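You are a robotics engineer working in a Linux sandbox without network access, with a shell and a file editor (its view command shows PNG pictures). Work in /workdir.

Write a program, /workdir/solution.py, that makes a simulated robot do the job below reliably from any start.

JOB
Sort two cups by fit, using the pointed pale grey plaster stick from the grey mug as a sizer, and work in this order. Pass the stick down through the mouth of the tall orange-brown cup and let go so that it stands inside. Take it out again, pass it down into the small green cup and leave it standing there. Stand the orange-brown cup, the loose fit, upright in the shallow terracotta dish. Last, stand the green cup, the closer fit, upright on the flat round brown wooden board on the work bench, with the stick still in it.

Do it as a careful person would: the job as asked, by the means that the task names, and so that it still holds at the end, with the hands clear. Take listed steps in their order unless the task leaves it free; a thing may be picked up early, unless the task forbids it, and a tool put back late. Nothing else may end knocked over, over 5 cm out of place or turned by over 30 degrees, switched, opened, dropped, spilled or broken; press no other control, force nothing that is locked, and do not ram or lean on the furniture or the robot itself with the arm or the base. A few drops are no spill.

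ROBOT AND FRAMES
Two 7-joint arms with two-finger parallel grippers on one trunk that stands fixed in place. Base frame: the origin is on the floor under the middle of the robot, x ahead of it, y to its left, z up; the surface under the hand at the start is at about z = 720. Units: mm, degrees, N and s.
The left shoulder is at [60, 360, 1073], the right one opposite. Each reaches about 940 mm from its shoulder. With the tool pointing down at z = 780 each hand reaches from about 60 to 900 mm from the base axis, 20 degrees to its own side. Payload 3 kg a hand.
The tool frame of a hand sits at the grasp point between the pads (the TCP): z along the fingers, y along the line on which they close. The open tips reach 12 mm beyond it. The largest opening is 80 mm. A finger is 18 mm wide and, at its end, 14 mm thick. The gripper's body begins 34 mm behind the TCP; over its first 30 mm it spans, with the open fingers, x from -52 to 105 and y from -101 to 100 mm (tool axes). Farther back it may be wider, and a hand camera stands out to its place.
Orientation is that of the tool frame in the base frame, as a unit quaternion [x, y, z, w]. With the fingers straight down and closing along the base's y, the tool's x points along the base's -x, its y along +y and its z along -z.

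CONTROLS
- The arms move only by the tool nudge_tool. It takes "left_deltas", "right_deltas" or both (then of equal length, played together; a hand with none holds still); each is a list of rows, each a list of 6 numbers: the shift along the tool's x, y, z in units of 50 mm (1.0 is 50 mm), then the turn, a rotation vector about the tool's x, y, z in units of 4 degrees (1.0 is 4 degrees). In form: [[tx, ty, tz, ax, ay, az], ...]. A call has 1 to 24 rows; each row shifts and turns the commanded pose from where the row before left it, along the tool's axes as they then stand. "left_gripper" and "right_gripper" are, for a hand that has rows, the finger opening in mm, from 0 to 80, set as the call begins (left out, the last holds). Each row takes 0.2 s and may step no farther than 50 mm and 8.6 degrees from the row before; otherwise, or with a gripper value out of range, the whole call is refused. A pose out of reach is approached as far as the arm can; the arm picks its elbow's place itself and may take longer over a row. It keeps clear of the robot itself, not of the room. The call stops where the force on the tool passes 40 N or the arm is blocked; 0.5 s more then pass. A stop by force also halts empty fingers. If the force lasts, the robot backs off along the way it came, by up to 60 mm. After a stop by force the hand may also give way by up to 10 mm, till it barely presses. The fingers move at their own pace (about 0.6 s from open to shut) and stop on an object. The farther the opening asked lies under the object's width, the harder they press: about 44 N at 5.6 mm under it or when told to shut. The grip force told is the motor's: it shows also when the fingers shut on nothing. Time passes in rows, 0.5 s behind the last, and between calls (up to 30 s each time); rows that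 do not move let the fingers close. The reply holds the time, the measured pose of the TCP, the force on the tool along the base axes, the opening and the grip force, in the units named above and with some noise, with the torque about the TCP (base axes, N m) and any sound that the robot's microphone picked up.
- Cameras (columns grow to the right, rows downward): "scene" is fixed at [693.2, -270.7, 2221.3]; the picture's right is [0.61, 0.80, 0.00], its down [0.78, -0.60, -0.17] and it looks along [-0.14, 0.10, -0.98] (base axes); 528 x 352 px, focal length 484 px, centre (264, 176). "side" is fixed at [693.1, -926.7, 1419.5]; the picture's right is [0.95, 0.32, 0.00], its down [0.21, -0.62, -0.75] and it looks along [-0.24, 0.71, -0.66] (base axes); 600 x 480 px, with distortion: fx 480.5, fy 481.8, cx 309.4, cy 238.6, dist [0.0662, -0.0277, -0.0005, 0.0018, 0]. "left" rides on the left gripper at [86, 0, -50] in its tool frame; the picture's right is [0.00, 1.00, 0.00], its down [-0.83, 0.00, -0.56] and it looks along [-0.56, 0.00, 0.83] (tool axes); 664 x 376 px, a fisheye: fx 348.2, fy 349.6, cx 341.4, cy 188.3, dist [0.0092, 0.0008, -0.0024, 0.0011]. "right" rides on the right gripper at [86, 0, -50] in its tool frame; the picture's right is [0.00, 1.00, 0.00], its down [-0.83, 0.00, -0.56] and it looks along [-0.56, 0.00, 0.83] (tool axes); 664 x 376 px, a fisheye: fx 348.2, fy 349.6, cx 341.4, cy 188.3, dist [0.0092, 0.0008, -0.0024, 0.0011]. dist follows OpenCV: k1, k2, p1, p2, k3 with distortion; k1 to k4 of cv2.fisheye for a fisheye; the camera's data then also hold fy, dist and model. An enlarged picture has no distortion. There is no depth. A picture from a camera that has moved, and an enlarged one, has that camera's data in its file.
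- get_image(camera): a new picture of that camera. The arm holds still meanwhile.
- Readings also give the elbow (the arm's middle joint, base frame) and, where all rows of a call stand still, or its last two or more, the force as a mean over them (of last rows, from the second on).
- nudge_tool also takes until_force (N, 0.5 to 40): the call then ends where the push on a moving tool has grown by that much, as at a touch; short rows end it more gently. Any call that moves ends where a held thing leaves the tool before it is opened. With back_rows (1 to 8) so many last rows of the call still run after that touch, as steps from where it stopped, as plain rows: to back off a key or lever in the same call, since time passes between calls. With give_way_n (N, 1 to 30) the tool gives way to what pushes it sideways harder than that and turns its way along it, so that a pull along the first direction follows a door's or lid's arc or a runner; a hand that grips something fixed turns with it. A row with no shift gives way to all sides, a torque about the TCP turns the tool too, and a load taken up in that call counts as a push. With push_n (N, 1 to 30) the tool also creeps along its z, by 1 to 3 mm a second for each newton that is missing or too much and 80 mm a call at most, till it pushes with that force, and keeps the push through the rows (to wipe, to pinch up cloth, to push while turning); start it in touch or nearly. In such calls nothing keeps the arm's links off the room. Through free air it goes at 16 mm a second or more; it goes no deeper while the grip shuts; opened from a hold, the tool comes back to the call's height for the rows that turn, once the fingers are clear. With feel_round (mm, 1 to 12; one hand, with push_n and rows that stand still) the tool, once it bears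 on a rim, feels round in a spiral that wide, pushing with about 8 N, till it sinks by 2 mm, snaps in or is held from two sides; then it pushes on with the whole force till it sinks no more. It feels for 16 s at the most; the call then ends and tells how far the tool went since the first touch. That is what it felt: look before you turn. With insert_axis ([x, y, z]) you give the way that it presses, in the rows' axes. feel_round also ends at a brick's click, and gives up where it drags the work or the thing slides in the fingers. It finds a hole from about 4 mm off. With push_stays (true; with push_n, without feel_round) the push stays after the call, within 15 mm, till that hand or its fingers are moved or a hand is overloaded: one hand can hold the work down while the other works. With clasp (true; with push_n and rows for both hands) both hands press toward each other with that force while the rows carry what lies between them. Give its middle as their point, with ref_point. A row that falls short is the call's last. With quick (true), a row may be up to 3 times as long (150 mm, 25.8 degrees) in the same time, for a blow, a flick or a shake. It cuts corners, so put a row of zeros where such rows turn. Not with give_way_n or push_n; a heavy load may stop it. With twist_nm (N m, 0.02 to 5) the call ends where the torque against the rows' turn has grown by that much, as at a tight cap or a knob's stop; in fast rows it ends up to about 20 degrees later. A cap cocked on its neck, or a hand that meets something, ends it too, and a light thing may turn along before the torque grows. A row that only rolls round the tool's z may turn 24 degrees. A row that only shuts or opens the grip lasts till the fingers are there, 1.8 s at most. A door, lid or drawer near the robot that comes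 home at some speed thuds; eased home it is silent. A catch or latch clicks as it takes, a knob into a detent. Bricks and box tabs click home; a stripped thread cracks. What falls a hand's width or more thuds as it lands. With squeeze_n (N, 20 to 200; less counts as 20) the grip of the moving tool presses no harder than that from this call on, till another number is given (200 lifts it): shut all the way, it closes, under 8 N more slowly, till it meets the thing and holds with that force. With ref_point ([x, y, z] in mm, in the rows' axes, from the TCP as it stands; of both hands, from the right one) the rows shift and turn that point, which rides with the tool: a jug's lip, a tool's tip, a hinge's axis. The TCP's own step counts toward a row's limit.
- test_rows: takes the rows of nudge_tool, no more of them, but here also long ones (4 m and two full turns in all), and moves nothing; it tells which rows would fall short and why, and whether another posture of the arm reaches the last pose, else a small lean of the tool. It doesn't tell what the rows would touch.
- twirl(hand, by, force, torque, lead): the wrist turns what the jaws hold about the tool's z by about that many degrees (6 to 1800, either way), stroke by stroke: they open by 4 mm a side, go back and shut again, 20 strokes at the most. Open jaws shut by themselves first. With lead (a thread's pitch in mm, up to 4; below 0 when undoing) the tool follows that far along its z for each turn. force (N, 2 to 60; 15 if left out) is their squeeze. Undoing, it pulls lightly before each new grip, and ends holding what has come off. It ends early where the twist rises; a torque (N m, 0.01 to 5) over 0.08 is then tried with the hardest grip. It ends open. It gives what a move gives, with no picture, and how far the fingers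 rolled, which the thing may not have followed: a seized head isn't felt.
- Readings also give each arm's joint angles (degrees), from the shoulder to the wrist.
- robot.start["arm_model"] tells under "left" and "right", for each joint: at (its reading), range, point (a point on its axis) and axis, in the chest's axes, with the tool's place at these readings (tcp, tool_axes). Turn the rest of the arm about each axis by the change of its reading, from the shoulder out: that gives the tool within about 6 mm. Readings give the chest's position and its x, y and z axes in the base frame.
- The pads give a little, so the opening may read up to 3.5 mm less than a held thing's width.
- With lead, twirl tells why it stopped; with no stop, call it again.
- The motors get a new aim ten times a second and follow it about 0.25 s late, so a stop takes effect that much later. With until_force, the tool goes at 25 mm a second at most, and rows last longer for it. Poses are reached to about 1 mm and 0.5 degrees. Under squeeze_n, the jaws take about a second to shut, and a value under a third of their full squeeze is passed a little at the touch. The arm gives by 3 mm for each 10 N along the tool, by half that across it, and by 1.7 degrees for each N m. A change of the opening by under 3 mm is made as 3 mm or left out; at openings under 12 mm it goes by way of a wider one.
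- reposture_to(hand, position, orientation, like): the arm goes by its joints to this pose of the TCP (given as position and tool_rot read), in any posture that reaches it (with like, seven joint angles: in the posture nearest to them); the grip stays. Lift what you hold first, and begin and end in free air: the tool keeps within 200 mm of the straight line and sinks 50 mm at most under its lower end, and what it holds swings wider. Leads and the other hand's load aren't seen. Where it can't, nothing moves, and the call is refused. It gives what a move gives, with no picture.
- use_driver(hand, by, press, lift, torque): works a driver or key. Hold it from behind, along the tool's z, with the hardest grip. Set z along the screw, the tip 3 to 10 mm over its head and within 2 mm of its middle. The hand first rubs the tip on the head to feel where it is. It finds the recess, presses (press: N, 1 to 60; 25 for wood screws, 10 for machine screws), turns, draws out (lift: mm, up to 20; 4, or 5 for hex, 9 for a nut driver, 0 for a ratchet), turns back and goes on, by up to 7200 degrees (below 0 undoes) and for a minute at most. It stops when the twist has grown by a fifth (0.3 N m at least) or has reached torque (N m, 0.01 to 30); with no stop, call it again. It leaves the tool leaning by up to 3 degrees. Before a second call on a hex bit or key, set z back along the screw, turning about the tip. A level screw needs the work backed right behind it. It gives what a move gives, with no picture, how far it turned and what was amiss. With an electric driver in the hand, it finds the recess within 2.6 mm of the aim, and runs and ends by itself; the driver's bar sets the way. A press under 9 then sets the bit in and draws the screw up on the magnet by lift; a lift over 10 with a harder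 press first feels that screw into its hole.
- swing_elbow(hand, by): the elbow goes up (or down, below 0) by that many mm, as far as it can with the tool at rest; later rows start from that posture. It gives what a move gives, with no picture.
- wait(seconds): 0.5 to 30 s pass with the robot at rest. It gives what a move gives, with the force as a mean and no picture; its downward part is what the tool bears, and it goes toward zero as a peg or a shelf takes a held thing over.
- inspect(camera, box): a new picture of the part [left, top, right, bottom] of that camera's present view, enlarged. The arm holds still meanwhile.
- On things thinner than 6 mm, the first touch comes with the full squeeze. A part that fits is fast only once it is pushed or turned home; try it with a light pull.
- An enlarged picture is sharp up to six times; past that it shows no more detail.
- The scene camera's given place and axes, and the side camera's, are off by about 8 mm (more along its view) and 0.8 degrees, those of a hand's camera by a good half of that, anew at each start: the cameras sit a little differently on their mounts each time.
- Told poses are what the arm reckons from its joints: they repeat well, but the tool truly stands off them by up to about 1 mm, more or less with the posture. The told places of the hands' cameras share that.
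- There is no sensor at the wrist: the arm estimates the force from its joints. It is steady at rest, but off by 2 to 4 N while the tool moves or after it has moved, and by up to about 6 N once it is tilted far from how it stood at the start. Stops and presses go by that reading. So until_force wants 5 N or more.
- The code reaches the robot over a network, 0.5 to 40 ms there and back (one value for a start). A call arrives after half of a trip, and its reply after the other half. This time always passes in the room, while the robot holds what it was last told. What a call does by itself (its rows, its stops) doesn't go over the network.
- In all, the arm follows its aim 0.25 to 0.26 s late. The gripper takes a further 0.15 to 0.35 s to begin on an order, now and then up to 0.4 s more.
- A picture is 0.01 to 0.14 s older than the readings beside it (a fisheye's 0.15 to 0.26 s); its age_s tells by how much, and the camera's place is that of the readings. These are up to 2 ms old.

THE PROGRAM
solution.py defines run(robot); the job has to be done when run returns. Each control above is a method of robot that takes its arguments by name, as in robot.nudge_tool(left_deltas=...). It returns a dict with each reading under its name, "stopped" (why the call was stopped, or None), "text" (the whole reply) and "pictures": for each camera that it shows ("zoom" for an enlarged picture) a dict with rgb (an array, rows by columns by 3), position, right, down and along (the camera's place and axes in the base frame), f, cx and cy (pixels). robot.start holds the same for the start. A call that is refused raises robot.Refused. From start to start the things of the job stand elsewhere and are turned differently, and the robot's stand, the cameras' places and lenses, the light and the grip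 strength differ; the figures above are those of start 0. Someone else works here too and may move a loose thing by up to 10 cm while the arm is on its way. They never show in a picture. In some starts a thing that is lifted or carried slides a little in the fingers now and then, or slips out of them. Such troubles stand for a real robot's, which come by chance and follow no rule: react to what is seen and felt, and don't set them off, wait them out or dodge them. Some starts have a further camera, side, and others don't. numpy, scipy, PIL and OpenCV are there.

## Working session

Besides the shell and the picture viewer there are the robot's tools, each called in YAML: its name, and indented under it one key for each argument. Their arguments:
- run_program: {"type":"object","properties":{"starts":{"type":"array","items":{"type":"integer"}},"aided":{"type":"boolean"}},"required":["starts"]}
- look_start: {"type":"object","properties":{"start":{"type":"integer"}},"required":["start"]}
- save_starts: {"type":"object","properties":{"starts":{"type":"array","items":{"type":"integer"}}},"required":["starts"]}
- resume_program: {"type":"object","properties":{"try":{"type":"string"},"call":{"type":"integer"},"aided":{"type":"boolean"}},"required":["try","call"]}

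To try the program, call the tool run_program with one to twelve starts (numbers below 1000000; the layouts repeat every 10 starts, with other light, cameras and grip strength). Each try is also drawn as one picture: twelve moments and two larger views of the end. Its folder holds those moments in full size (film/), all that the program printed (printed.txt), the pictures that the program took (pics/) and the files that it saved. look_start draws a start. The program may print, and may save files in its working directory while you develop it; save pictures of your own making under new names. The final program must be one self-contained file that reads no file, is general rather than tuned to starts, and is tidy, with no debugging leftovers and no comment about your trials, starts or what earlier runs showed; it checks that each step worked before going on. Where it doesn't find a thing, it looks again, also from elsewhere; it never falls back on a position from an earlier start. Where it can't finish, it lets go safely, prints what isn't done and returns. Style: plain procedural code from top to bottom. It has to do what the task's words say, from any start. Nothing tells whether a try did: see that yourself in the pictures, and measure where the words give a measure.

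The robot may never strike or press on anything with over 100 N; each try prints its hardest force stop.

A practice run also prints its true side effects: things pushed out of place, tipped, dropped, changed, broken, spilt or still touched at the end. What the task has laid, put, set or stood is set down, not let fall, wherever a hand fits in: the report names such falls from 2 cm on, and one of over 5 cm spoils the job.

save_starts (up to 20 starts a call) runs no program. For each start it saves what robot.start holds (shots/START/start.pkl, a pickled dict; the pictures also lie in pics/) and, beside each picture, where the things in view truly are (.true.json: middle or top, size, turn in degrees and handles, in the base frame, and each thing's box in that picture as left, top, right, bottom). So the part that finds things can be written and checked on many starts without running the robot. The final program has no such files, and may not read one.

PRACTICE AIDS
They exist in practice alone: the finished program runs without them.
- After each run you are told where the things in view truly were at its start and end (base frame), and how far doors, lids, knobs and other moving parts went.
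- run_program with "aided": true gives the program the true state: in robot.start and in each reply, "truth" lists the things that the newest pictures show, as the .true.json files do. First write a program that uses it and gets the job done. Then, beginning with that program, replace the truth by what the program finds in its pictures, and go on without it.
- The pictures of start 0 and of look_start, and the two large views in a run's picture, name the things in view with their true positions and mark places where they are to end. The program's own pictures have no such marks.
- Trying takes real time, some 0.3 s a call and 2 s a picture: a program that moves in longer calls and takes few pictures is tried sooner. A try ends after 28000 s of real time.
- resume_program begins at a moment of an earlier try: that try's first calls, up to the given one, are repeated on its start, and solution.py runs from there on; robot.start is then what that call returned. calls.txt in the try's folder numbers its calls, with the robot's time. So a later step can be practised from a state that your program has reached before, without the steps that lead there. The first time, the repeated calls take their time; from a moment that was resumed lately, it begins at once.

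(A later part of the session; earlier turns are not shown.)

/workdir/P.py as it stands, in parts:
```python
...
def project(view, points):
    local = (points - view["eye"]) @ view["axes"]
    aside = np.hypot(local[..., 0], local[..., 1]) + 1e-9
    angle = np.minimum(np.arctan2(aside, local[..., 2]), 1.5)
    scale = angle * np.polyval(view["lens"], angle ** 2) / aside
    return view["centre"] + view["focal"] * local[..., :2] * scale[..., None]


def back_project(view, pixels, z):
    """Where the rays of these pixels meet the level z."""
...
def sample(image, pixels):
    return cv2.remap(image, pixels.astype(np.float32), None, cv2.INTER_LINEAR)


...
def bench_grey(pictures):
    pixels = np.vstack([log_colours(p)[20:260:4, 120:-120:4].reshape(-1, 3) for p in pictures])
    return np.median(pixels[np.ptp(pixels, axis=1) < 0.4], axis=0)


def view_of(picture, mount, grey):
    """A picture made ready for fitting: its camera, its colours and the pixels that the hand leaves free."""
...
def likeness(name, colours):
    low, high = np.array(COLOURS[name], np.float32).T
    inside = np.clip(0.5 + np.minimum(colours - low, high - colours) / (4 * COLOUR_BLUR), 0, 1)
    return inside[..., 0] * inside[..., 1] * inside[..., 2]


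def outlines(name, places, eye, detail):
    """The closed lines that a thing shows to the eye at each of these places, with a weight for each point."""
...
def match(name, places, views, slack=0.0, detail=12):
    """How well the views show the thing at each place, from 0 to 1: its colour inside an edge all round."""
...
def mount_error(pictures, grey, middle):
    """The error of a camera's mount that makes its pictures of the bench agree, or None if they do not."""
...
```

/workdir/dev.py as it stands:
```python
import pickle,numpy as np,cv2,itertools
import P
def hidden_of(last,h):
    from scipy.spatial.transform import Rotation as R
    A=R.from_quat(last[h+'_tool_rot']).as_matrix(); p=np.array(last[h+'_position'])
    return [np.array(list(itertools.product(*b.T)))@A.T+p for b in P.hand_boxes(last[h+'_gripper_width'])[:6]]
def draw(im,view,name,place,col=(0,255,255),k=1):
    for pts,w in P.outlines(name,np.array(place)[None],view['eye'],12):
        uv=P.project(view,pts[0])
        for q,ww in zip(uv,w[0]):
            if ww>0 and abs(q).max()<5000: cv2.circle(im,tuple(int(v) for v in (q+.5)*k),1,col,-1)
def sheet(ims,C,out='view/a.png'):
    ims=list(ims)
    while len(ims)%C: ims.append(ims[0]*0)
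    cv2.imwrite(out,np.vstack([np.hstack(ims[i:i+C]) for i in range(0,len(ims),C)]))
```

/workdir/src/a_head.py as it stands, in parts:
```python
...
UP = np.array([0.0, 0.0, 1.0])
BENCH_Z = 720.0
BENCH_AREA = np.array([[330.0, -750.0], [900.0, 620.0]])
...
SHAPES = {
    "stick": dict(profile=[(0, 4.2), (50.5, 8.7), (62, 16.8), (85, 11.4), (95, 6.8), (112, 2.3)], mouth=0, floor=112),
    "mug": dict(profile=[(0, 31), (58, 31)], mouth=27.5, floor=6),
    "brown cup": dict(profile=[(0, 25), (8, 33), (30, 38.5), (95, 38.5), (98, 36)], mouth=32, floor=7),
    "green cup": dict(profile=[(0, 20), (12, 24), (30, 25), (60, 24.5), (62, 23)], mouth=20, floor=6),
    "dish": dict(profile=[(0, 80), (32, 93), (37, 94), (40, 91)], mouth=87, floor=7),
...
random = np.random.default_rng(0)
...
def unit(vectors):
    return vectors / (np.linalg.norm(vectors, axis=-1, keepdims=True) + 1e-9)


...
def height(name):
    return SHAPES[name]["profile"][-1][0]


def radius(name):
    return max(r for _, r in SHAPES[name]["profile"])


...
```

run_program:
  starts: [20,21,22,23,24,25,26,27,28,29]
  aided: true

```text
start 20: the program ran to its end; ended at 93 s after 76 calls; force stops 0; side effects: none; picture: runs/014_start20/film.png
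truly, at the start (base frame, mm): plaster stopper middle [530.0, -100.0, 782.0], turned -90.0 degrees; brown bisque cup middle [483.0, -214.0, 769.0], turned -173.0 degrees; green cup middle [431.0, -9.0, 751.0], turned -175.0 degrees; terracotta dish middle [563.0, -469.0, 740.0], turned 7.0 degrees; round bat middle [573.0, 216.0, 724.0], turned 97.0 degrees; rubber kidney rib middle [729.0, -332.0, 723.0], turned -110.0 degrees; wooden modeling stick middle [695.0, -490.0, 724.0], turned -85.0 degrees; grey mug middle [549.0, -100.0, 749.0], turned 0.0 degrees; wooden rib middle [723.0, -199.0, 723.0], turned -78.0 degrees; banding wheel head middle [830.0, -520.0, 796.0], turned to -0.0 degrees (shut 0.0, open 360.0)
truly, at the end (base frame, mm): plaster stopper middle [530.0, -100.0, 782.0], turned -90.0 degrees; brown bisque cup middle [483.0, -214.0, 769.0], turned -173.0 degrees; green cup middle [431.0, -9.0, 751.0], turned -175.0 degrees; terracotta dish middle [563.0, -469.0, 740.0], turned 7.0 degrees; round bat middle [573.0, 216.0, 724.0], turned 97.0 degrees
truly, parts that move: banding wheel head turns from 0 (shut) to 360 (open) degrees: -0 at the start, -0 to -0 on the way, -0 at the end; mister trigger turns from 0 (shut) to 20 (open) degrees: -0 at the start, -0 to -0 on the way, -0 at the end; wheel speed knob turns from 0 (shut) to 200 (open) degrees: 0 at the start, 0 to 0 on the way, 0 at the end; wheel direction switch turns from 14 (shut) to -14 (open) degrees: 14 at the start, 14 to 14 on the way, 14 at the end; wheel power switch turns from 14 (shut) to -14 (open) degrees: 14 at the start, 14 to 14 on the way, 14 at the end

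start 21: the program ran to its end; ended at 94 s after 76 calls; force stops 0; side effects: none; picture: runs/014_start21/film.png
truly, at the start (base frame, mm): plaster stopper middle [580.0, -50.0, 782.0], turned -90.0 degrees; brown bisque cup middle [513.0, -188.0, 769.0], turned -178.0 degrees; green cup middle [596.0, 62.0, 751.0], turned -171.0 degrees; terracotta dish middle [557.0, -526.0, 740.0], turned -126.0 degrees; round bat middle [657.0, 201.0, 724.0], turned -89.0 degrees; water pail middle [829.0, 358.0, 907.0], turned -90.0 degrees; wooden modeling stick middle [745.0, -440.0, 724.0], turned -85.0 degrees; rubber kidney rib middle [779.0, -282.0, 723.0], turned -110.0 degrees; banding wheel head middle [880.0, -470.0, 796.0], turned to -0.0 degrees (shut 0.0, open 360.0); grey mug middle [599.0, -50.0, 749.0], turned 0.0 degrees; throwing sponge middle [780.0, -40.0, 732.0]
truly, at the end (base frame, mm): plaster stopper middle [580.0, -50.0, 782.0], turned -90.0 degrees; brown bisque cup middle [513.0, -188.0, 769.0], turned -178.0 degrees; green cup middle [596.0, 62.0, 751.0], turned -171.0 degrees; terracotta dish middle [557.0, -526.0, 740.0], turned -126.0 degrees; round bat middle [657.0, 201.0, 724.0], turned -89.0 degrees
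truly, parts that move: banding wheel head turns from 0 (shut) to 360 (open) degrees: -0 at the start, -0 to -0 on the way, -0 at the end; mister trigger turns from 0 (shut) to 20 (open) degrees: -0 at the start, -0 to -0 on the way, -0 at the end; wheel speed knob turns from 0 (shut) to 200 (open) degrees: 0 at the start, 0 to 0 on the way, 0 at the end; wheel direction switch turns from 14 (shut) to -14 (open) degrees: 14 at the start, 14 to 14 on the way, 14 at the end; wheel power switch turns from 14 (shut) to -14 (open) degrees: 14 at the start, 14 to 14 on the way, 14 at the end

start 22: the program ran to its end; ended at 98 s after 76 calls; force stops 0; side effects: none; picture: runs/014_start22/film.png
truly, at the start (base frame, mm): plaster stopper middle [630.0, -100.0, 782.0], turned -90.0 degrees; brown bisque cup middle [572.0, -296.0, 769.0], turned -82.0 degrees; green cup middle [642.0, -17.0, 751.0], turned 141.0 degrees; terracotta dish middle [632.0, -578.0, 740.0], turned 8.0 degrees; round bat middle [607.0, 241.0, 724.0], turned -33.0 degrees; grey mug middle [649.0, -100.0, 749.0], turned 0.0 degrees; throwing sponge middle [830.0, -90.0, 732.0]; water pail middle [878.0, 308.0, 907.0], turned -90.0 degrees; wooden rib middle [823.0, -199.0, 723.0], turned -78.0 degrees; small porcelain lump middle [950.0, 51.0, 750.0]
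truly, at the end (base frame, mm): plaster stopper middle [630.0, -100.0, 782.0], turned -90.0 degrees; brown bisque cup middle [572.0, -296.0, 769.0], turned -82.0 degrees; green cup middle [642.0, -17.0, 751.0], turned 141.0 degrees; terracotta dish middle [632.0, -578.0, 740.0], turned 8.0 degrees; round bat middle [607.0, 241.0, 724.0], turned -33.0 degrees
truly, parts that move: banding wheel head turns from 0 (shut) to 360 (open) degrees: -0 at the start, -0 to -0 on the way, -0 at the end; mister trigger turns from 0 (shut) to 20 (open) degrees: -0 at the start, -0 to -0 on the way, -0 at the end; wheel speed knob turns from 0 (shut) to 200 (open) degrees: 0 at the start, 0 to 0 on the way, 0 at the end; wheel direction switch turns from 14 (shut) to -14 (open) degrees: 14 at the start, 14 to 14 on the way, 14 at the end; wheel power switch turns from 14 (shut) to -14 (open) degrees: 14 at the start, 14 to 14 on the way, 14 at the end

start 23: the program ran to its end; ended at 91 s after 76 calls; force stops 0; side effects: none; picture: runs/014_start23/film.png
truly, at the start (base frame, mm): plaster stopper middle [580.0, -50.0, 782.0], turned -90.0 degrees; brown bisque cup middle [592.0, -197.0, 769.0], turned -83.0 degrees; green cup middle [480.0, 46.0, 751.0], turned 80.0 degrees; terracotta dish middle [562.0, -465.0, 740.0], turned 155.0 degrees; round bat middle [635.0, 306.0, 724.0], turned 83.0 degrees; grey mug middle [599.0, -50.0, 749.0], turned 0.0 degrees; water pail middle [829.0, 358.0, 907.0], turned -90.0 degrees; rubber kidney rib middle [779.0, -282.0, 723.0], turned -110.0 degrees; wooden rib middle [773.0, -149.0, 723.0], turned -78.0 degrees; wooden modeling stick middle [745.0, -440.0, 724.0], turned -85.0 degrees; throwing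 sponge middle [780.0, -40.0, 732.0]
truly, at the end (base frame, mm): plaster stopper middle [580.0, -50.0, 782.0], turned -90.0 degrees; brown bisque cup middle [526.0, -200.0, 769.0], turned -82.0 degrees; green cup middle [480.0, 46.0, 751.0], turned 80.0 degrees; terracotta dish middle [562.0, -465.0, 740.0], turned 155.0 degrees; round bat middle [635.0, 306.0, 724.0], turned 83.0 degrees
truly, parts that move: banding wheel head turns from 0 (shut) to 360 (open) degrees: -0 at the start, -0 to -0 on the way, -0 at the end; mister trigger turns from 0 (shut) to 20 (open) degrees: -0 at the start, -0 to -0 on the way, -0 at the end; wheel speed knob turns from 0 (shut) to 200 (open) degrees: 0 at the start, 0 to 0 on the way, 0 at the end; wheel direction switch turns from 14 (shut) to -14 (open) degrees: 14 at the start, 14 to 14 on the way, 14 at the end; wheel power switch turns from 14 (shut) to -14 (open) degrees: 14 at the start, 14 to 14 on the way, 14 at the end

start 24: the program ran to its end; ended at 98 s after 76 calls; force stops 0; side effects: none; picture: runs/014_start24/film.png
truly, at the start (base frame, mm): plaster stopper middle [630.0, -50.0, 782.0], turned -90.0 degrees; brown bisque cup middle [576.0, -262.0, 769.0], turned 127.0 degrees; green cup middle [666.0, 32.0, 751.0], turned -10.0 degrees; terracotta dish middle [635.0, -521.0, 740.0], turned -33.0 degrees; round bat middle [648.0, 338.0, 724.0], turned 48.0 degrees; grey mug middle [649.0, -50.0, 749.0], turned 0.0 degrees
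truly, at the end (base frame, mm): plaster stopper middle [630.0, -50.0, 782.0], turned -90.0 degrees; brown bisque cup middle [576.0, -262.0, 769.0], turned 127.0 degrees; green cup middle [666.0, 32.0, 751.0], turned -10.0 degrees; terracotta dish middle [635.0, -521.0, 740.0], turned -33.0 degrees; round bat middle [648.0, 338.0, 724.0], turned 48.0 degrees
truly, parts that move: banding wheel head turns from 0 (shut) to 360 (open) degrees: -0 at the start, -0 to -0 on the way, -0 at the end; mister trigger turns from 0 (shut) to 20 (open) degrees: -0 at the start, -0 to -0 on the way, -0 at the end; wheel speed knob turns from 0 (shut) to 200 (open) degrees: 0 at the start, 0 to 0 on the way, 0 at the end; wheel direction switch turns from 14 (shut) to -14 (open) degrees: 14 at the start, 14 to 14 on the way, 14 at the end; wheel power switch turns from 14 (shut) to -14 (open) degrees: 14 at the start, 14 to 14 on the way, 14 at the end
green cup right [712.  32. 858.   0. -25.] [698.   1. 868.  -0. -22.] None
green cup left [712.  32. 858.   0. -25.] [706.  36. 862.  -0. -24.] None

start 25: the program ran to its end; ended at 99 s after 76 calls; force stops 0; side effects: none; picture: runs/014_start25/film.png
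truly, at the start (base frame, mm): plaster stopper middle [580.0, -50.0, 782.0], turned -90.0 degrees; brown bisque cup middle [561.0, -291.0, 769.0], turned 41.0 degrees; green cup middle [500.0, -26.0, 751.0], turned -94.0 degrees; terracotta dish middle [579.0, -472.0, 740.0], turned 97.0 degrees; round bat middle [679.0, 167.0, 724.0], turned 120.0 degrees; grey mug middle [599.0, -50.0, 749.0], turned 0.0 degrees
truly, at the end (base frame, mm): plaster stopper middle [580.0, -50.0, 782.0], turned -90.0 degrees; brown bisque cup middle [561.0, -291.0, 769.0], turned 41.0 degrees; green cup middle [500.0, -26.0, 751.0], turned -94.0 degrees; terracotta dish middle [579.0, -472.0, 740.0], turned 97.0 degrees; round bat middle [679.0, 167.0, 724.0], turned 120.0 degrees
truly, parts that move: banding wheel head turns from 0 (shut) to 360 (open) degrees: -0 at the start, -0 to -0 on the way, -0 at the end; mister trigger turns from 0 (shut) to 20 (open) degrees: -0 at the start, -0 to -0 on the way, -0 at the end; wheel speed knob turns from 0 (shut) to 200 (open) degrees: 0 at the start, 0 to 0 on the way, 0 at the end; wheel direction switch turns from 14 (shut) to -14 (open) degrees: 14 at the start, 14 to 14 on the way, 14 at the end; wheel power switch turns from 14 (shut) to -14 (open) degrees: 14 at the start, 14 to 14 on the way, 14 at the end

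start 26: the program ran to its end; ended at 94 s after 76 calls; force stops 0; side effects: none; picture: runs/014_start26/film.png
truly, at the start (base frame, mm): plaster stopper middle [580.0, -50.0, 782.0], turned -90.0 degrees; brown bisque cup middle [624.0, -203.0, 769.0], turned -77.0 degrees; green cup middle [699.0, -4.0, 751.0], turned 140.0 degrees; terracotta dish middle [601.0, -487.0, 740.0], turned -3.0 degrees; round bat middle [612.0, 304.0, 724.0], turned -30.0 degrees; grey mug middle [599.0, -50.0, 749.0], turned 0.0 degrees
truly, at the end (base frame, mm): plaster stopper middle [580.0, -50.0, 782.0], turned -90.0 degrees; brown bisque cup middle [624.0, -203.0, 769.0], turned -77.0 degrees; green cup middle [699.0, -4.0, 751.0], turned 140.0 degrees; terracotta dish middle [601.0, -487.0, 740.0], turned -3.0 degrees; round bat middle [612.0, 304.0, 724.0], turned -30.0 degrees
truly, parts that move: banding wheel head turns from 0 (shut) to 360 (open) degrees: -0 at the start, -0 to -0 on the way, -0 at the end; mister trigger turns from 0 (shut) to 20 (open) degrees: -0 at the start, -0 to -0 on the way, -0 at the end; wheel speed knob turns from 0 (shut) to 200 (open) degrees: 0 at the start, 0 to 0 on the way, 0 at the end; wheel direction switch turns from 14 (shut) to -14 (open) degrees: 14 at the start, 14 to 14 on the way, 14 at the end; wheel power switch turns from 14 (shut) to -14 (open) degrees: 14 at the start, 14 to 14 on the way, 14 at the end
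green cup right [745.  -4. 858.   0. -25.] [723. -39. 876.   0. -20.] None
green cup left [745.  -4. 858.   0. -25.] [711.  20. 873.  -0. -21.] None

start 27: the program ran to its end; ended at 97 s after 76 calls; force stops 0; side effects: none; picture: runs/014_start27/film.png
truly, at the start (base frame, mm): plaster stopper middle [580.0, 0.0, 782.0], turned -90.0 degrees; brown bisque cup middle [505.0, -209.0, 769.0], turned -31.0 degrees; green cup middle [612.0, 132.0, 751.0], turned -48.0 degrees; terracotta dish middle [554.0, -420.0, 740.0], turned -42.0 degrees; round bat middle [624.0, 337.0, 724.0], turned 74.0 degrees; grey mug middle [599.0, 0.0, 749.0], turned 0.0 degrees; water pail middle [829.0, 408.0, 907.0], turned -90.0 degrees; wooden modeling stick middle [745.0, -390.0, 724.0], turned -85.0 degrees; rubber kidney rib middle [779.0, -232.0, 723.0], turned -110.0 degrees
truly, at the end (base frame, mm): plaster stopper middle [580.0, 0.0, 782.0], turned -90.0 degrees; brown bisque cup middle [505.0, -209.0, 769.0], turned -31.0 degrees; green cup middle [612.0, 132.0, 751.0], turned -48.0 degrees; terracotta dish middle [554.0, -420.0, 740.0], turned -42.0 degrees; round bat middle [624.0, 337.0, 724.0], turned 74.0 degrees
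truly, parts that move: banding wheel head turns from 0 (shut) to 360 (open) degrees: -0 at the start, -0 to -0 on the way, -0 at the end; mister trigger turns from 0 (shut) to 20 (open) degrees: -0 at the start, -0 to -0 on the way, -0 at the end; wheel speed knob turns from 0 (shut) to 200 (open) degrees: 0 at the start, 0 to 0 on the way, 0 at the end; wheel direction switch turns from 14 (shut) to -14 (open) degrees: 14 at the start, 14 to 14 on the way, 14 at the end; wheel power switch turns from 14 (shut) to -14 (open) degrees: 14 at the start, 14 to 14 on the way, 14 at the end
green cup right [658. 132. 858.   0. -25.] [641.  97. 868.   0. -22.] None

start 28: the program ran to its end; ended at 98 s after 76 calls; force stops 0; side effects: none; picture: runs/014_start28/film.png
truly, at the start (base frame, mm): plaster stopper middle [580.0, -50.0, 782.0], turned -90.0 degrees; brown bisque cup middle [640.0, -188.0, 769.0], turned 57.0 degrees; green cup middle [688.0, 85.0, 751.0], turned 108.0 degrees; terracotta dish middle [572.0, -425.0, 740.0], turned 8.0 degrees; round bat middle [576.0, 473.0, 724.0], turned -1.0 degrees; water pail middle [829.0, 358.0, 907.0], turned -90.0 degrees; grey mug middle [599.0, -50.0, 749.0], turned 0.0 degrees; rubber kidney rib middle [779.0, -282.0, 723.0], turned -110.0 degrees; wooden rib middle [773.0, -149.0, 723.0], turned -78.0 degrees
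truly, at the end (base frame, mm): plaster stopper middle [580.0, -50.0, 782.0], turned -90.0 degrees; brown bisque cup middle [640.0, -188.0, 769.0], turned 57.0 degrees; green cup middle [688.0, 85.0, 751.0], turned 108.0 degrees; terracotta dish middle [572.0, -425.0, 740.0], turned 8.0 degrees; round bat middle [576.0, 473.0, 724.0], turned -1.0 degrees
truly, parts that move: banding wheel head turns from 0 (shut) to 360 (open) degrees: -0 at the start, -0 to -0 on the way, -0 at the end; mister trigger turns from 0 (shut) to 20 (open) degrees: -0 at the start, -0 to -0 on the way, -0 at the end; wheel speed knob turns from 0 (shut) to 200 (open) degrees: 0 at the start, 0 to 0 on the way, 0 at the end; wheel direction switch turns from 14 (shut) to -14 (open) degrees: 14 at the start, 14 to 14 on the way, 14 at the end; wheel power switch turns from 14 (shut) to -14 (open) degrees: 14 at the start, 14 to 14 on the way, 14 at the end
green cup right [734.  85. 858.   0. -25.] [708.  11. 886.   0. -18.] None
green cup left [734.  85. 858.   0. -25.] [727.  87. 861.  -0. -24.] None

start 29: the program ran to its end; ended at 92 s after 76 calls; force stops 0; side effects: none; picture: runs/014_start29/film.png
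truly, at the start (base frame, mm): plaster stopper middle [630.0, -50.0, 782.0], turned -90.0 degrees; brown bisque cup middle [568.0, -162.0, 769.0], turned 133.0 degrees; green cup middle [558.0, 42.0, 751.0], turned 61.0 degrees; terracotta dish middle [604.0, -347.0, 740.0], turned -167.0 degrees; round bat middle [708.0, 380.0, 724.0], turned -75.0 degrees; wooden modeling stick middle [795.0, -440.0, 724.0], turned -85.0 degrees; rubber kidney rib middle [829.0, -282.0, 723.0], turned -110.0 degrees; grey mug middle [649.0, -50.0, 749.0], turned 0.0 degrees; wooden rib middle [823.0, -149.0, 723.0], turned -78.0 degrees; banding wheel head middle [930.0, -470.0, 796.0], turned to -0.0 degrees (shut 0.0, open 360.0); water pail middle [879.0, 358.0, 907.0], turned -90.0 degrees
truly, at the end (base frame, mm): plaster stopper middle [630.0, -50.0, 782.0], turned -90.0 degrees; brown bisque cup middle [568.0, -162.0, 769.0], turned 133.0 degrees; green cup middle [558.0, 42.0, 751.0], turned 61.0 degrees; terracotta dish middle [604.0, -347.0, 740.0], turned -167.0 degrees; round bat middle [708.0, 380.0, 724.0], turned -75.0 degrees
truly, parts that move: banding wheel head turns from 0 (shut) to 360 (open) degrees: -0 at the start, -0 to -0 on the way, -0 at the end; wheel speed knob turns from 0 (shut) to 200 (open) degrees: 0 at the start, 0 to 0 on the way, 0 at the end; wheel direction switch turns from 14 (shut) to -14 (open) degrees: 14 at the start, 14 to 14 on the way, 14 at the end; wheel power switch turns from 14 (shut) to -14 (open) degrees: 14 at the start, 14 to 14 on the way, 14 at the end
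```

```bash
cd /workdir && cat > t2.py <<'E'
from dev import *
import glob,time
out={}
for f in sorted(glob.glob('runs/014_*/log.pkl')):
    L,T=pickle.load(open(f,'rb')); n=f.split('start')[1][:2]
    for h,s in (('right',-1),('left',1)):
        pics=[e['pic'] for e in L if e['hand']==h and e['tag']=='cal']
        t=time.time(); g=P.bench_grey(pics); print(n,h,(np.exp(g)-8).round(),end=' ')
        m=P.mount_error(pics,g,(580,s*170)); out[n,h]=(m,g)
print(time.time()-t)
pickle.dump(out,open('cal14.pkl','wb'))
E
python t2.py
```

```text
20 right [97. 90. 82.] 955 [-9.2900e+00 -4.6900e+00  2.1800e+00  8.0000e-02  3.7000e-01  2.0000e-01
  7.1935e+02] 0.16
20 left [120. 113. 101.] 964 [ 2.1600e+00 -4.3600e+00 -8.3300e+00 -6.0000e-02 -2.6000e-01 -2.5000e-01
  7.1929e+02] 0.19
21 right [103.  92.  79.] 917 [-2.3900e+00 -5.1000e-01 -6.8000e-01 -1.8000e-01  3.8000e-01 -7.7000e-01
  7.2192e+02] 0.18
21 left [94. 83. 70.] 574 [ 2.2500e+00 -2.2000e-01 -5.4600e+00 -6.4000e-01 -5.3000e-01 -4.9000e-01
  7.1991e+02] 0.17
22 right [101.  92.  83.] 719 [ 8.0000e-01  1.4000e+00  3.7600e+00 -6.9000e-01  5.3000e-01 -6.0000e-02
  7.1989e+02] 0.24
22 left [90. 81. 73.] 849 [-3.7000e-01 -1.8900e+00 -4.5000e+00 -1.7000e-01  1.8000e-01  1.3000e-01
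  7.2011e+02] 0.22
23 right [97. 88. 79.] 649 [ 4.0400e+00 -2.7000e-01  6.7500e+00  1.3000e-01 -3.7000e-01 -1.1000e-01
  7.1955e+02] 0.18
23 left [93. 83. 74.] 1094 [ 5.4000e-01  7.7000e+00 -1.6600e+00 -3.6000e-01 -2.1000e-01 -1.1000e-01
  7.2048e+02] 0.15
24 right [90. 78. 64.] 762 [ 5.0000e-02  2.6300e+00  4.9000e+00 -2.0000e-02 -9.0000e-02 -8.0000e-02
  7.2041e+02] 0.19
24 left [87. 81. 71.] 1005 [-3.8300e+00  3.1600e+00  2.6300e+00  5.0000e-02  1.8000e-01 -2.0000e-01
  7.1943e+02] 0.14
25 right [92. 83. 76.] 836 [ 4.8200e+00  4.1300e+00  6.2300e+00 -3.8000e-01  7.0000e-02 -6.0000e-02
  7.1991e+02] 0.16
25 left [98. 91. 84.] 984 [-2.1100e+00  4.5900e+00  2.0400e+00  3.1000e-01  7.0000e-02 -2.0000e-01
  7.2073e+02] 0.2
26 right [83. 70. 59.] 737 [-2.1200e+00  4.7500e+00  3.5900e+00  1.4000e-01 -1.3000e-01 -1.6000e-01
  7.2005e+02] 0.15
26 left [97. 86. 75.] 1005 [ 3.9100e+00 -1.0100e+00 -1.7700e+00 -1.1000e-01  1.7000e-01 -9.0000e-02
  7.1904e+02] 0.18
27 right [98. 82. 68.] 794 [-4.9000e-01 -4.7600e+00  5.5100e+00 -1.5000e-01  3.3000e-01  1.2000e-01
  7.2027e+02] 0.17
27 left [108.  93.  79.] 942 [-1.2800e+00 -5.9800e+00 -6.4900e+00  5.3000e-01 -3.3000e-01  4.0000e-02
  7.1988e+02] 0.17
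28 right [84. 74. 68.] 686 [ 1.9800e+00  4.0900e+00  9.2700e+00  7.0000e-02 -2.6000e-01  1.3000e-01
  7.1903e+02] 0.18
28 left [99. 92. 84.] 1221 [ 3.3000e+00  1.1100e+00 -5.9200e+00 -3.7000e-01 -3.4000e-01  1.0000e-01
  7.1946e+02] 0.12
29 right [72. 65. 59.] 320 [-9.9000e-01  2.1100e+00  4.3000e+00 -7.0000e-02  3.2000e-01  5.7000e-01
  7.2012e+02] 0.18
29 left [96. 88. 80.] 1192 [-4.1200e+00 -2.6100e+00 -8.8700e+00 -3.1000e-01  4.7000e-01  1.5000e-01
  7.1827e+02] 0.21
2.490955352783203
```

```bash
cd /workdir && cat >> src/b_see.py <<'E'


def resting(name, places, level):
    """These places, raised or lowered so that the thing's lowest point is at this level."""
    h, r = np.array(SHAPES[name]["profile"], float).T
    cosine = places[:, 5:]
    places[:, 2] = level - (h * cosine - r * np.sqrt(np.maximum(0, 1 - cosine ** 2))).min(1)
    return places


def guesses(name, views, upright, level, count=4000):
    """Random places of the thing that would put it on pixels of its colour."""
    places = []
    for view in views:
        odds = (likeness(name, view["colours"]) * view["free"]).ravel().astype(float) + 1e-9
        rows, columns = np.unravel_index(random.choice(odds.size, count, p=odds / odds.sum()), view["free"].shape)
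        slant = np.radians(random.choice([0] if upright else [0, 0, 15, 30, 80, 90, 100], count))
        turn = random.uniform(0, 2 * np.pi, count)
        axes = np.c_[np.sin(slant) * np.cos(turn), np.sin(slant) * np.sin(turn), np.cos(slant)]
        batch = resting(name, np.c_[np.zeros((count, 3)), axes], level)
        inner = batch[:, :3] + 0.7 * height(name) * axes
        spots = back_project(view, np.c_[columns, rows].astype(float), inner[:, 2])
        batch[:, :2] = (spots - inner)[:, :2] + random.normal(0, radius(name) / 3, (count, 2))
        places.append(batch)
    return np.vstack(places)


def refine(name, places, views, upright, spread):
    """Improves these places by ever smaller random changes; returns the best one and its match."""
    reach = 0.7 * height(name)
    while spread > 0.15:
        trials = np.repeat(places[:, None], 40 if len(places) > 3 else 120, axis=1)
        shift, swing = random.normal(0, spread, (2, *trials.shape[:2], 3)) * random.random((2, *trials.shape[:2], 1))
        shift[:, 0] = swing[:, 0] = 0
        axes = trials[..., 3:] if upright else unit(trials[..., 3:] + swing * 2 / reach)
        trials[..., :3] += shift * [1, 1, not upright] + reach * (trials[..., 3:] - axes)
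        trials[..., 3:] = axes
        scores = match(name, trials.reshape(-1, 6), views, 0.8 * spread, 4 if spread > 2 else 10).reshape(len(places), -1)
        best = np.argsort(-scores.max(1))[:max(2, len(places) * 2 // 3)]
        places = trials[best, scores.argmax(1)[best]]
        spread *= 0.75
    return places[0], match(name, places[:1], views, 1.5)[0]


def search(name, views, upright=True, level=BENCH_Z, near=None, within=150):
    """The best place for a thing in these views and its match; near limits the search to a spot's surroundings."""
    places = guesses(name, views, upright, level)
    middles = places[:, :2] + 0.7 * height(name) * places[:, 3:5]
    keep = ((middles > BENCH_AREA[0]) & (middles < BENCH_AREA[1])).all(1)
    if near is not None:
        keep &= np.linalg.norm(middles - near[:2], axis=1) < within
    places = places[keep][random.permutation(keep.sum())[:3000]]
    if not len(places):
        return np.r_[0, 0, 0, UP], 0.0
    spread = 2 + radius(name) / 7
    scores = match(name, places, views, spread, 3)
    return refine(name, places[np.argsort(-scores)[:30]], views, upright, spread)
E
cat src/a_head.py src/b_see.py src/c_cal.py src/d_move.py > P.py
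cat > t3.py <<'E'
from dev import *
import glob,time
np.set_printoptions(suppress=True,linewidth=200)
cal=pickle.load(open('cal14.pkl','rb'))
NM={'plaster stopper':'stick','brown bisque cup':'brown cup','green cup':'green cup','terracotta dish':'dish','round bat':'board'}
for f in sorted(glob.glob('runs/014_*/log.pkl')):
    L,T=pickle.load(open(f,'rb')); n=f.split('start')[1][:2]
    for e in L: e['v']=P.view_of(e['pic'],*cal[n,e['hand']])
    sv=[L[i]['v'] for i in (0,1)]+[e['v'] for e in L if e['hand']=='left'][:2]
    t=time.time(); s=n+' S '
    for k,nm in NM.items():
        pl,sc=P.search(nm,sv,level=726 if nm=='stick' else 720); s+=f"{nm[:5]} {(pl[:2]-T[k][:2]).round(1)} {sc:.2f} | "
    print(s,round(time.time()-t,1))
    s=n+' N '
    for k,nm in NM.items():
        for e in L:
            if e['tag']==k:
                pl,sc=P.search(nm,[e['v']],level=726 if nm=='stick' else 720,near=T[k]); d=pl[:2]-T[k][:2]; s+=f"{nm[:2]} {d[0]:.1f},{d[1]:.1f} {sc:.2f}|"
    print(s)
E
python t3.py
```

```text
20 S stick [1. 1.] 0.39 | brown [0.3 0.6] 0.68 | green [ 0.1 -0.3] 0.64 | dish [-0.1  0.6] 0.60 | board [-0.1 -0.4] 0.62 |  7.1
20 N st 3.1,-2.2 0.29|st 0.4,0.8 0.61|st -2.0,2.1 0.41|br 0.6,1.3 0.62|br -0.0,0.9 0.57|gr 0.2,1.1 0.66|gr -0.8,0.7 0.63|gr 0.1,0.5 0.66|gr -0.3,0.3 0.63|di 0.2,0.4 0.65|bo -0.1,-0.3 0.62|
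21 S stick [0.8 1.3] 0.44 | brown [0.1 0.1] 0.68 | green [-0.5 -0.4] 0.63 | dish [ 1.4 -0.9] 0.56 | board [-0.2 -0.1] 0.60 |  7.3
21 N st 2.6,1.2 0.32|st 2.4,1.4 0.55|st 2.8,-0.7 0.40|br 2.5,-0.6 0.55|br -0.5,0.3 0.56|gr 2.4,-0.7 0.61|gr -0.7,1.0 0.58|gr -0.5,0.0 0.65|gr -0.4,-0.2 0.62|di 0.1,-1.4 0.57|bo 0.2,-0.8 0.62|
22 S stick [ 0.5 -0.3] 0.59 | brown [-0.3 -0.4] 0.59 | green [-0.3 -0.2] 0.59 | dish [-0.5 -0.7] 0.57 | board [ 0.2 -0.4] 0.32 |  6.7
22 N st -0.6,0.6 0.36|st 0.1,0.4 0.53|st 0.0,-0.1 0.46|br 0.1,-0.2 0.59|br 0.2,-0.4 0.56|gr -0.4,-0.6 0.66|gr -1.0,0.0 0.64|gr 0.2,-0.3 0.62|gr -0.3,-0.1 0.60|di -0.5,-0.1 0.62|bo 0.1,1.4 0.30|
23 S stick [ 0.7 -0.1] 0.47 | brown [-0.5 -1. ] 0.49 | green [-0.8 -0.6] 0.67 | dish [-0.2 -0.9] 0.60 | board [-0.2 -0.3] 0.63 |  6.3
23 N st 2.2,-0.7 0.32|st -0.2,0.4 0.56|st -1.0,0.1 0.45|br -65.7,-3.0 0.62|br -65.7,-2.9 0.57|gr -0.0,-0.6 0.66|gr -0.6,-0.5 0.63|gr -1.0,-0.7 0.64|gr -0.2,-0.1 0.63|di -0.2,-0.4 0.62|bo -0.1,-0.7 0.63|
24 S stick [0.1 1.6] 0.57 | brown [-0.8  1. ] 0.67 | green [-0.6  0.8] 0.63 | dish [-0.8  0.3] 0.58 | board [-0.6 -0.2] 0.60 |  7.6
24 N st -0.7,0.9 0.46|st 0.5,1.3 0.57|st -1.1,1.2 0.44|br -0.2,0.4 0.57|br -0.2,0.3 0.55|gr -0.2,0.5 0.63|gr -2.0,0.5 0.60|gr -0.4,1.0 0.66|gr -0.8,1.1 0.65|di -0.4,0.3 0.61|bo -0.3,0.4 0.63|
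25 S stick [ 1.2 -0.8] 0.41 | brown [-0.3 -0.3] 0.65 | green [-0.3 -0.6] 0.66 | dish [-0.6 -0.4] 0.61 | board [ 0.2 -0. ] 0.65 |  7.2
25 N st 2.7,-0.2 0.27|st -0.3,0.2 0.52|st -0.2,-0.2 0.43|br 0.0,0.1 0.60|br -0.3,-0.4 0.60|gr -0.4,0.1 0.65|gr -0.2,-0.1 0.67|gr -0.4,0.3 0.64|gr 0.2,0.4 0.64|di -0.2,-0.5 0.65|bo 0.2,0.5 0.63|
26 S stick [0.7 1.6] 0.59 | brown [ 0.1 -0.1] 0.66 | green [ 0.2 -0.6] 0.65 | dish [ 1.3 -0.1] 0.58 | board [-0.1 -1. ] 0.59 |  6.7
26 N st 0.8,-0.1 0.44|st 1.3,0.8 0.58|st 0.6,0.0 0.45|br 0.4,-0.4 0.58|br 1.0,-0.8 0.55|gr 0.2,-1.1 0.61|gr 0.3,0.3 0.63|gr -0.3,0.4 0.66|gr -0.6,0.3 0.64|di 0.7,-0.0 0.61|bo 0.1,-0.0 0.64|
27 S stick [0.9 0.7] 0.40 | brown [-0.   0.5] 0.68 | green [-0.3  1.1] 0.66 | dish [-0.7  0.2] 0.62 | board [-0.1  1. ] 0.61 |  7.1
27 N st 1.6,1.4 0.40|st 0.3,1.2 0.58|st -1.5,2.1 0.49|br 0.5,-0.0 0.59|br 0.7,0.1 0.55|gr -0.2,0.2 0.64|gr -0.3,0.3 0.61|gr 0.2,1.2 0.65|gr -0.4,0.8 0.61|di -0.5,0.2 0.63|bo -0.3,0.5 0.61|
28 S stick [0.6 1.1] 0.59 | brown [-0.3  0.4] 0.68 | green [ 0.  -0.4] 0.66 | dish [-0.   0.9] 0.63 | board [ 0.1 -1.2] 0.64 |  7.2
28 N st -1.1,2.1 0.38|st 0.4,1.3 0.54|st 0.6,-0.0 0.45|br 0.1,0.8 0.62|br -0.5,0.3 0.60|gr 0.0,-1.3 0.63|gr -0.6,0.8 0.65|gr 0.3,-0.1 0.66|gr -0.5,0.2 0.64|di -0.0,0.2 0.64|bo 0.2,0.1 0.64|
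29 S stick [-0.9  0.2] 0.53 | brown [-1.2  0.2] 0.69 | green [-1.1 -0.3] 0.66 | dish [-1.4  0.1] 0.63 | board [-0.5 -0.7] 0.67 |  6.9
29 N st -1.7,1.7 0.34|st -0.2,0.8 0.53|st -2.2,1.2 0.48|br -0.9,0.2 0.59|br -0.5,0.3 0.56|gr -1.4,0.1 0.64|gr -1.0,0.2 0.64|gr -1.2,-0.3 0.66|gr -2.2,-0.3 0.67|di -1.0,-0.1 0.63|bo -0.1,-0.7 0.62|
```

```bash
cd /workdir && cat >> dev.py <<'E'
np.set_printoptions(suppress=True,linewidth=200)
NM={'plaster stopper':'stick','brown bisque cup':'brown cup','green cup':'green cup','terracotta dish':'dish','round bat':'board','grey mug':'mug'}
def crop(pic,view,name,place,size=260,label='',span=None,others=()):
    place=np.array(place,float)
    c=P.project(view,place[:3]+place[3:]*P.height(name)*0.65)
    if span is None: span=2.6*max(P.radius(name),28 if place[5]>0.7 else 45)*348/np.linalg.norm(view['eye']-place[:3]-place[3:]*P.height(name)*0.65)
    k=size/span; M=np.array([[k,0,size/2-k*c[0]],[0,k,size/2-k*c[1]]])
    im=cv2.warpAffine(pic['rgb'][:,:,::-1],M,(size,size),flags=cv2.INTER_CUBIC)
    for nm,pl,col in [(name,place,(0,255,255))]+[(a,b,(255,0,255)) for a,b in others]:
      for pts,w in P.outlines(nm,np.array(pl,float)[None],view['eye'],7):
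        for q,ww in zip(P.project(view,pts[0]),w[0]):
            if ww>0: cv2.circle(im,tuple(int(round(v)) for v in M@np.r_[q,1]),0,col,-1)
    cv2.putText(im,label,(3,14),0,0.45,(255,255,255),1)
    return im
def load14():
    import glob
    cal=pickle.load(open('cal14.pkl','rb')); D={}
    for f in sorted(glob.glob('runs/014_*/log.pkl')):
        L,T=pickle.load(open(f,'rb')); n=f.split('start')[1][:2]
        for e in L: e['v']=P.view_of(e['pic'],*cal[n,e['hand']])
        if n=='23': T['brown bisque cup']=np.array([526,-200,769.])
        D[n]=(L,T)
    return D
E
cat > t4.py <<'E'
from dev import *
D=load14(); ims=[]
for n in ('20','21','25','26','29'):
    L,T=D[n]
    for e in L:
        if e['tag']=='plaster stopper': ims.append(crop(e['pic'],e['v'],'stick',np.r_[T[e['tag']][:2],726,0,0,1],label=n,span=130))
    for k in ('brown bisque cup','green cup','round bat'):
        e=[e for e in D[n if k!='round bat' or n!='21' else '22'][0] if e['tag']==k][0]; TT=D[n if k!='round bat' or n!='21' else '22'][1]
        ims.append(crop(e['pic'],e['v'],NM[k],np.r_[TT[k][:2],720,0,0,1],label=n))
sheet(ims,6)
for n,(L,T) in D.items():
    e=[e for e in L if e['tag']=='round bat'][0]; a=np.linspace(0,6.28,100)
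    c=P.sample(e['v']['colours'],P.project(e['v'],T['round bat']+np.c_[88*np.cos(a),88*np.sin(a),0*a+5])[None])[0]
    print(n,np.percentile(c,[10,50,90],axis=0).T.round(2).tolist(),end=' ')
    for e in L:
        if e['tag']=='plaster stopper':
            c=P.sample(e['v']['colours'],P.project(e['v'],np.r_[T[e['tag']][:2],815]+np.c_[7*np.cos(a),7*np.sin(a),0*a])[None])[0]
            print(np.percentile(c[:,0],[10,90]).round(2),np.median(c,0)[1:].round(2),end='')
    print()
E
python t4.py | sed 's/0000000[0-9]*//g; s/\([0-9]\.[0-9][0-9]\)[0-9]*/\1/g'
```

```text
20 [[-0.03, 0.1, 0.24], [0.23, 0.26, 0.32], [-0.16, -0.14, -0.13]] [0.12 0.49] [-0.03  0.02][0.52 0.67] [-0.01  0.01][0.4  0.73] [-0.03  0.02]
21 [[-0.16, 0.02, 0.22], [0.27, 0.31, 0.38], [-0.18, -0.16, -0.14]] [0.14 0.55] [-0.01  0.02][0.64 0.69] [-0.02  0.01][0.26 0.66] [-0.01  0.02]
22 [[0.08, 0.15, 0.27], [0.18, 0.2, 0.23], [-0.11, -0.1, -0.09]] [0.34 0.58] [-0.05  0.03][0.4  0.53] [-0.01  0.01][0.53 0.61] [-0.05  0.03]
23 [[-0.04, 0.11, 0.24], [0.27, 0.29, 0.35], [-0.17, -0.15, -0.14]] [0.11 0.54] [-0.03  0.02][0.7  0.78] [-0.01  0.01][0.45 0.77] [-0.03  0.02]
24 [[-0.14, -0.04, 0.05], [0.25, 0.29, 0.34], [-0.17, -0.15, -0.13]] [0.33 0.71] [-0.05  0.03][0.7  0.79] [-0.06  0.02][0.45 0.8 ] [-0.03  0.02]
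25 [[-0.11, 0.03, 0.19], [0.28, 0.3, 0.37], [-0.18, -0.15, -0.14]] [0.01 0.47] [-0.04  0.02][0.61 0.72] [-0.02  0.01][0.39 0.7 ] [-0.04  0.02]
26 [[0.06, 0.22, 0.28], [0.28, 0.33, 0.37], [-0.18, -0.17, -0.14]] [0.44 0.96] [-0.05  0.02][0.64 0.73] [-0.05  0.02][0.38 0.77] [-0.03  0.02]
27 [[-0.44, -0.28, -0.16], [0.26, 0.29, 0.34], [-0.17, -0.15, -0.14]] [0.14 0.71] [-0.06  0.03][0.84 0.89] [-0.07  0.03][0.59 0.94] [-0.06  0.04]
28 [[0.14, 0.32, 0.44], [0.35, 0.38, 0.42], [-0.21, -0.19, -0.17]] [0.32 0.89] [-0.03  0.01][0.57 0.69] [-0.02  0.01][0.35 0.69] [-0.02  0.01]
29 [[-0.23, 0.02, 0.13], [0.26, 0.31, 0.38], [-0.18, -0.16, -0.14]] [0.22 0.69] [-0.01  0.01][0.61 0.7 ] [-0.01  0.01][0.56 0.9 ] [-0.05  0.02]
```

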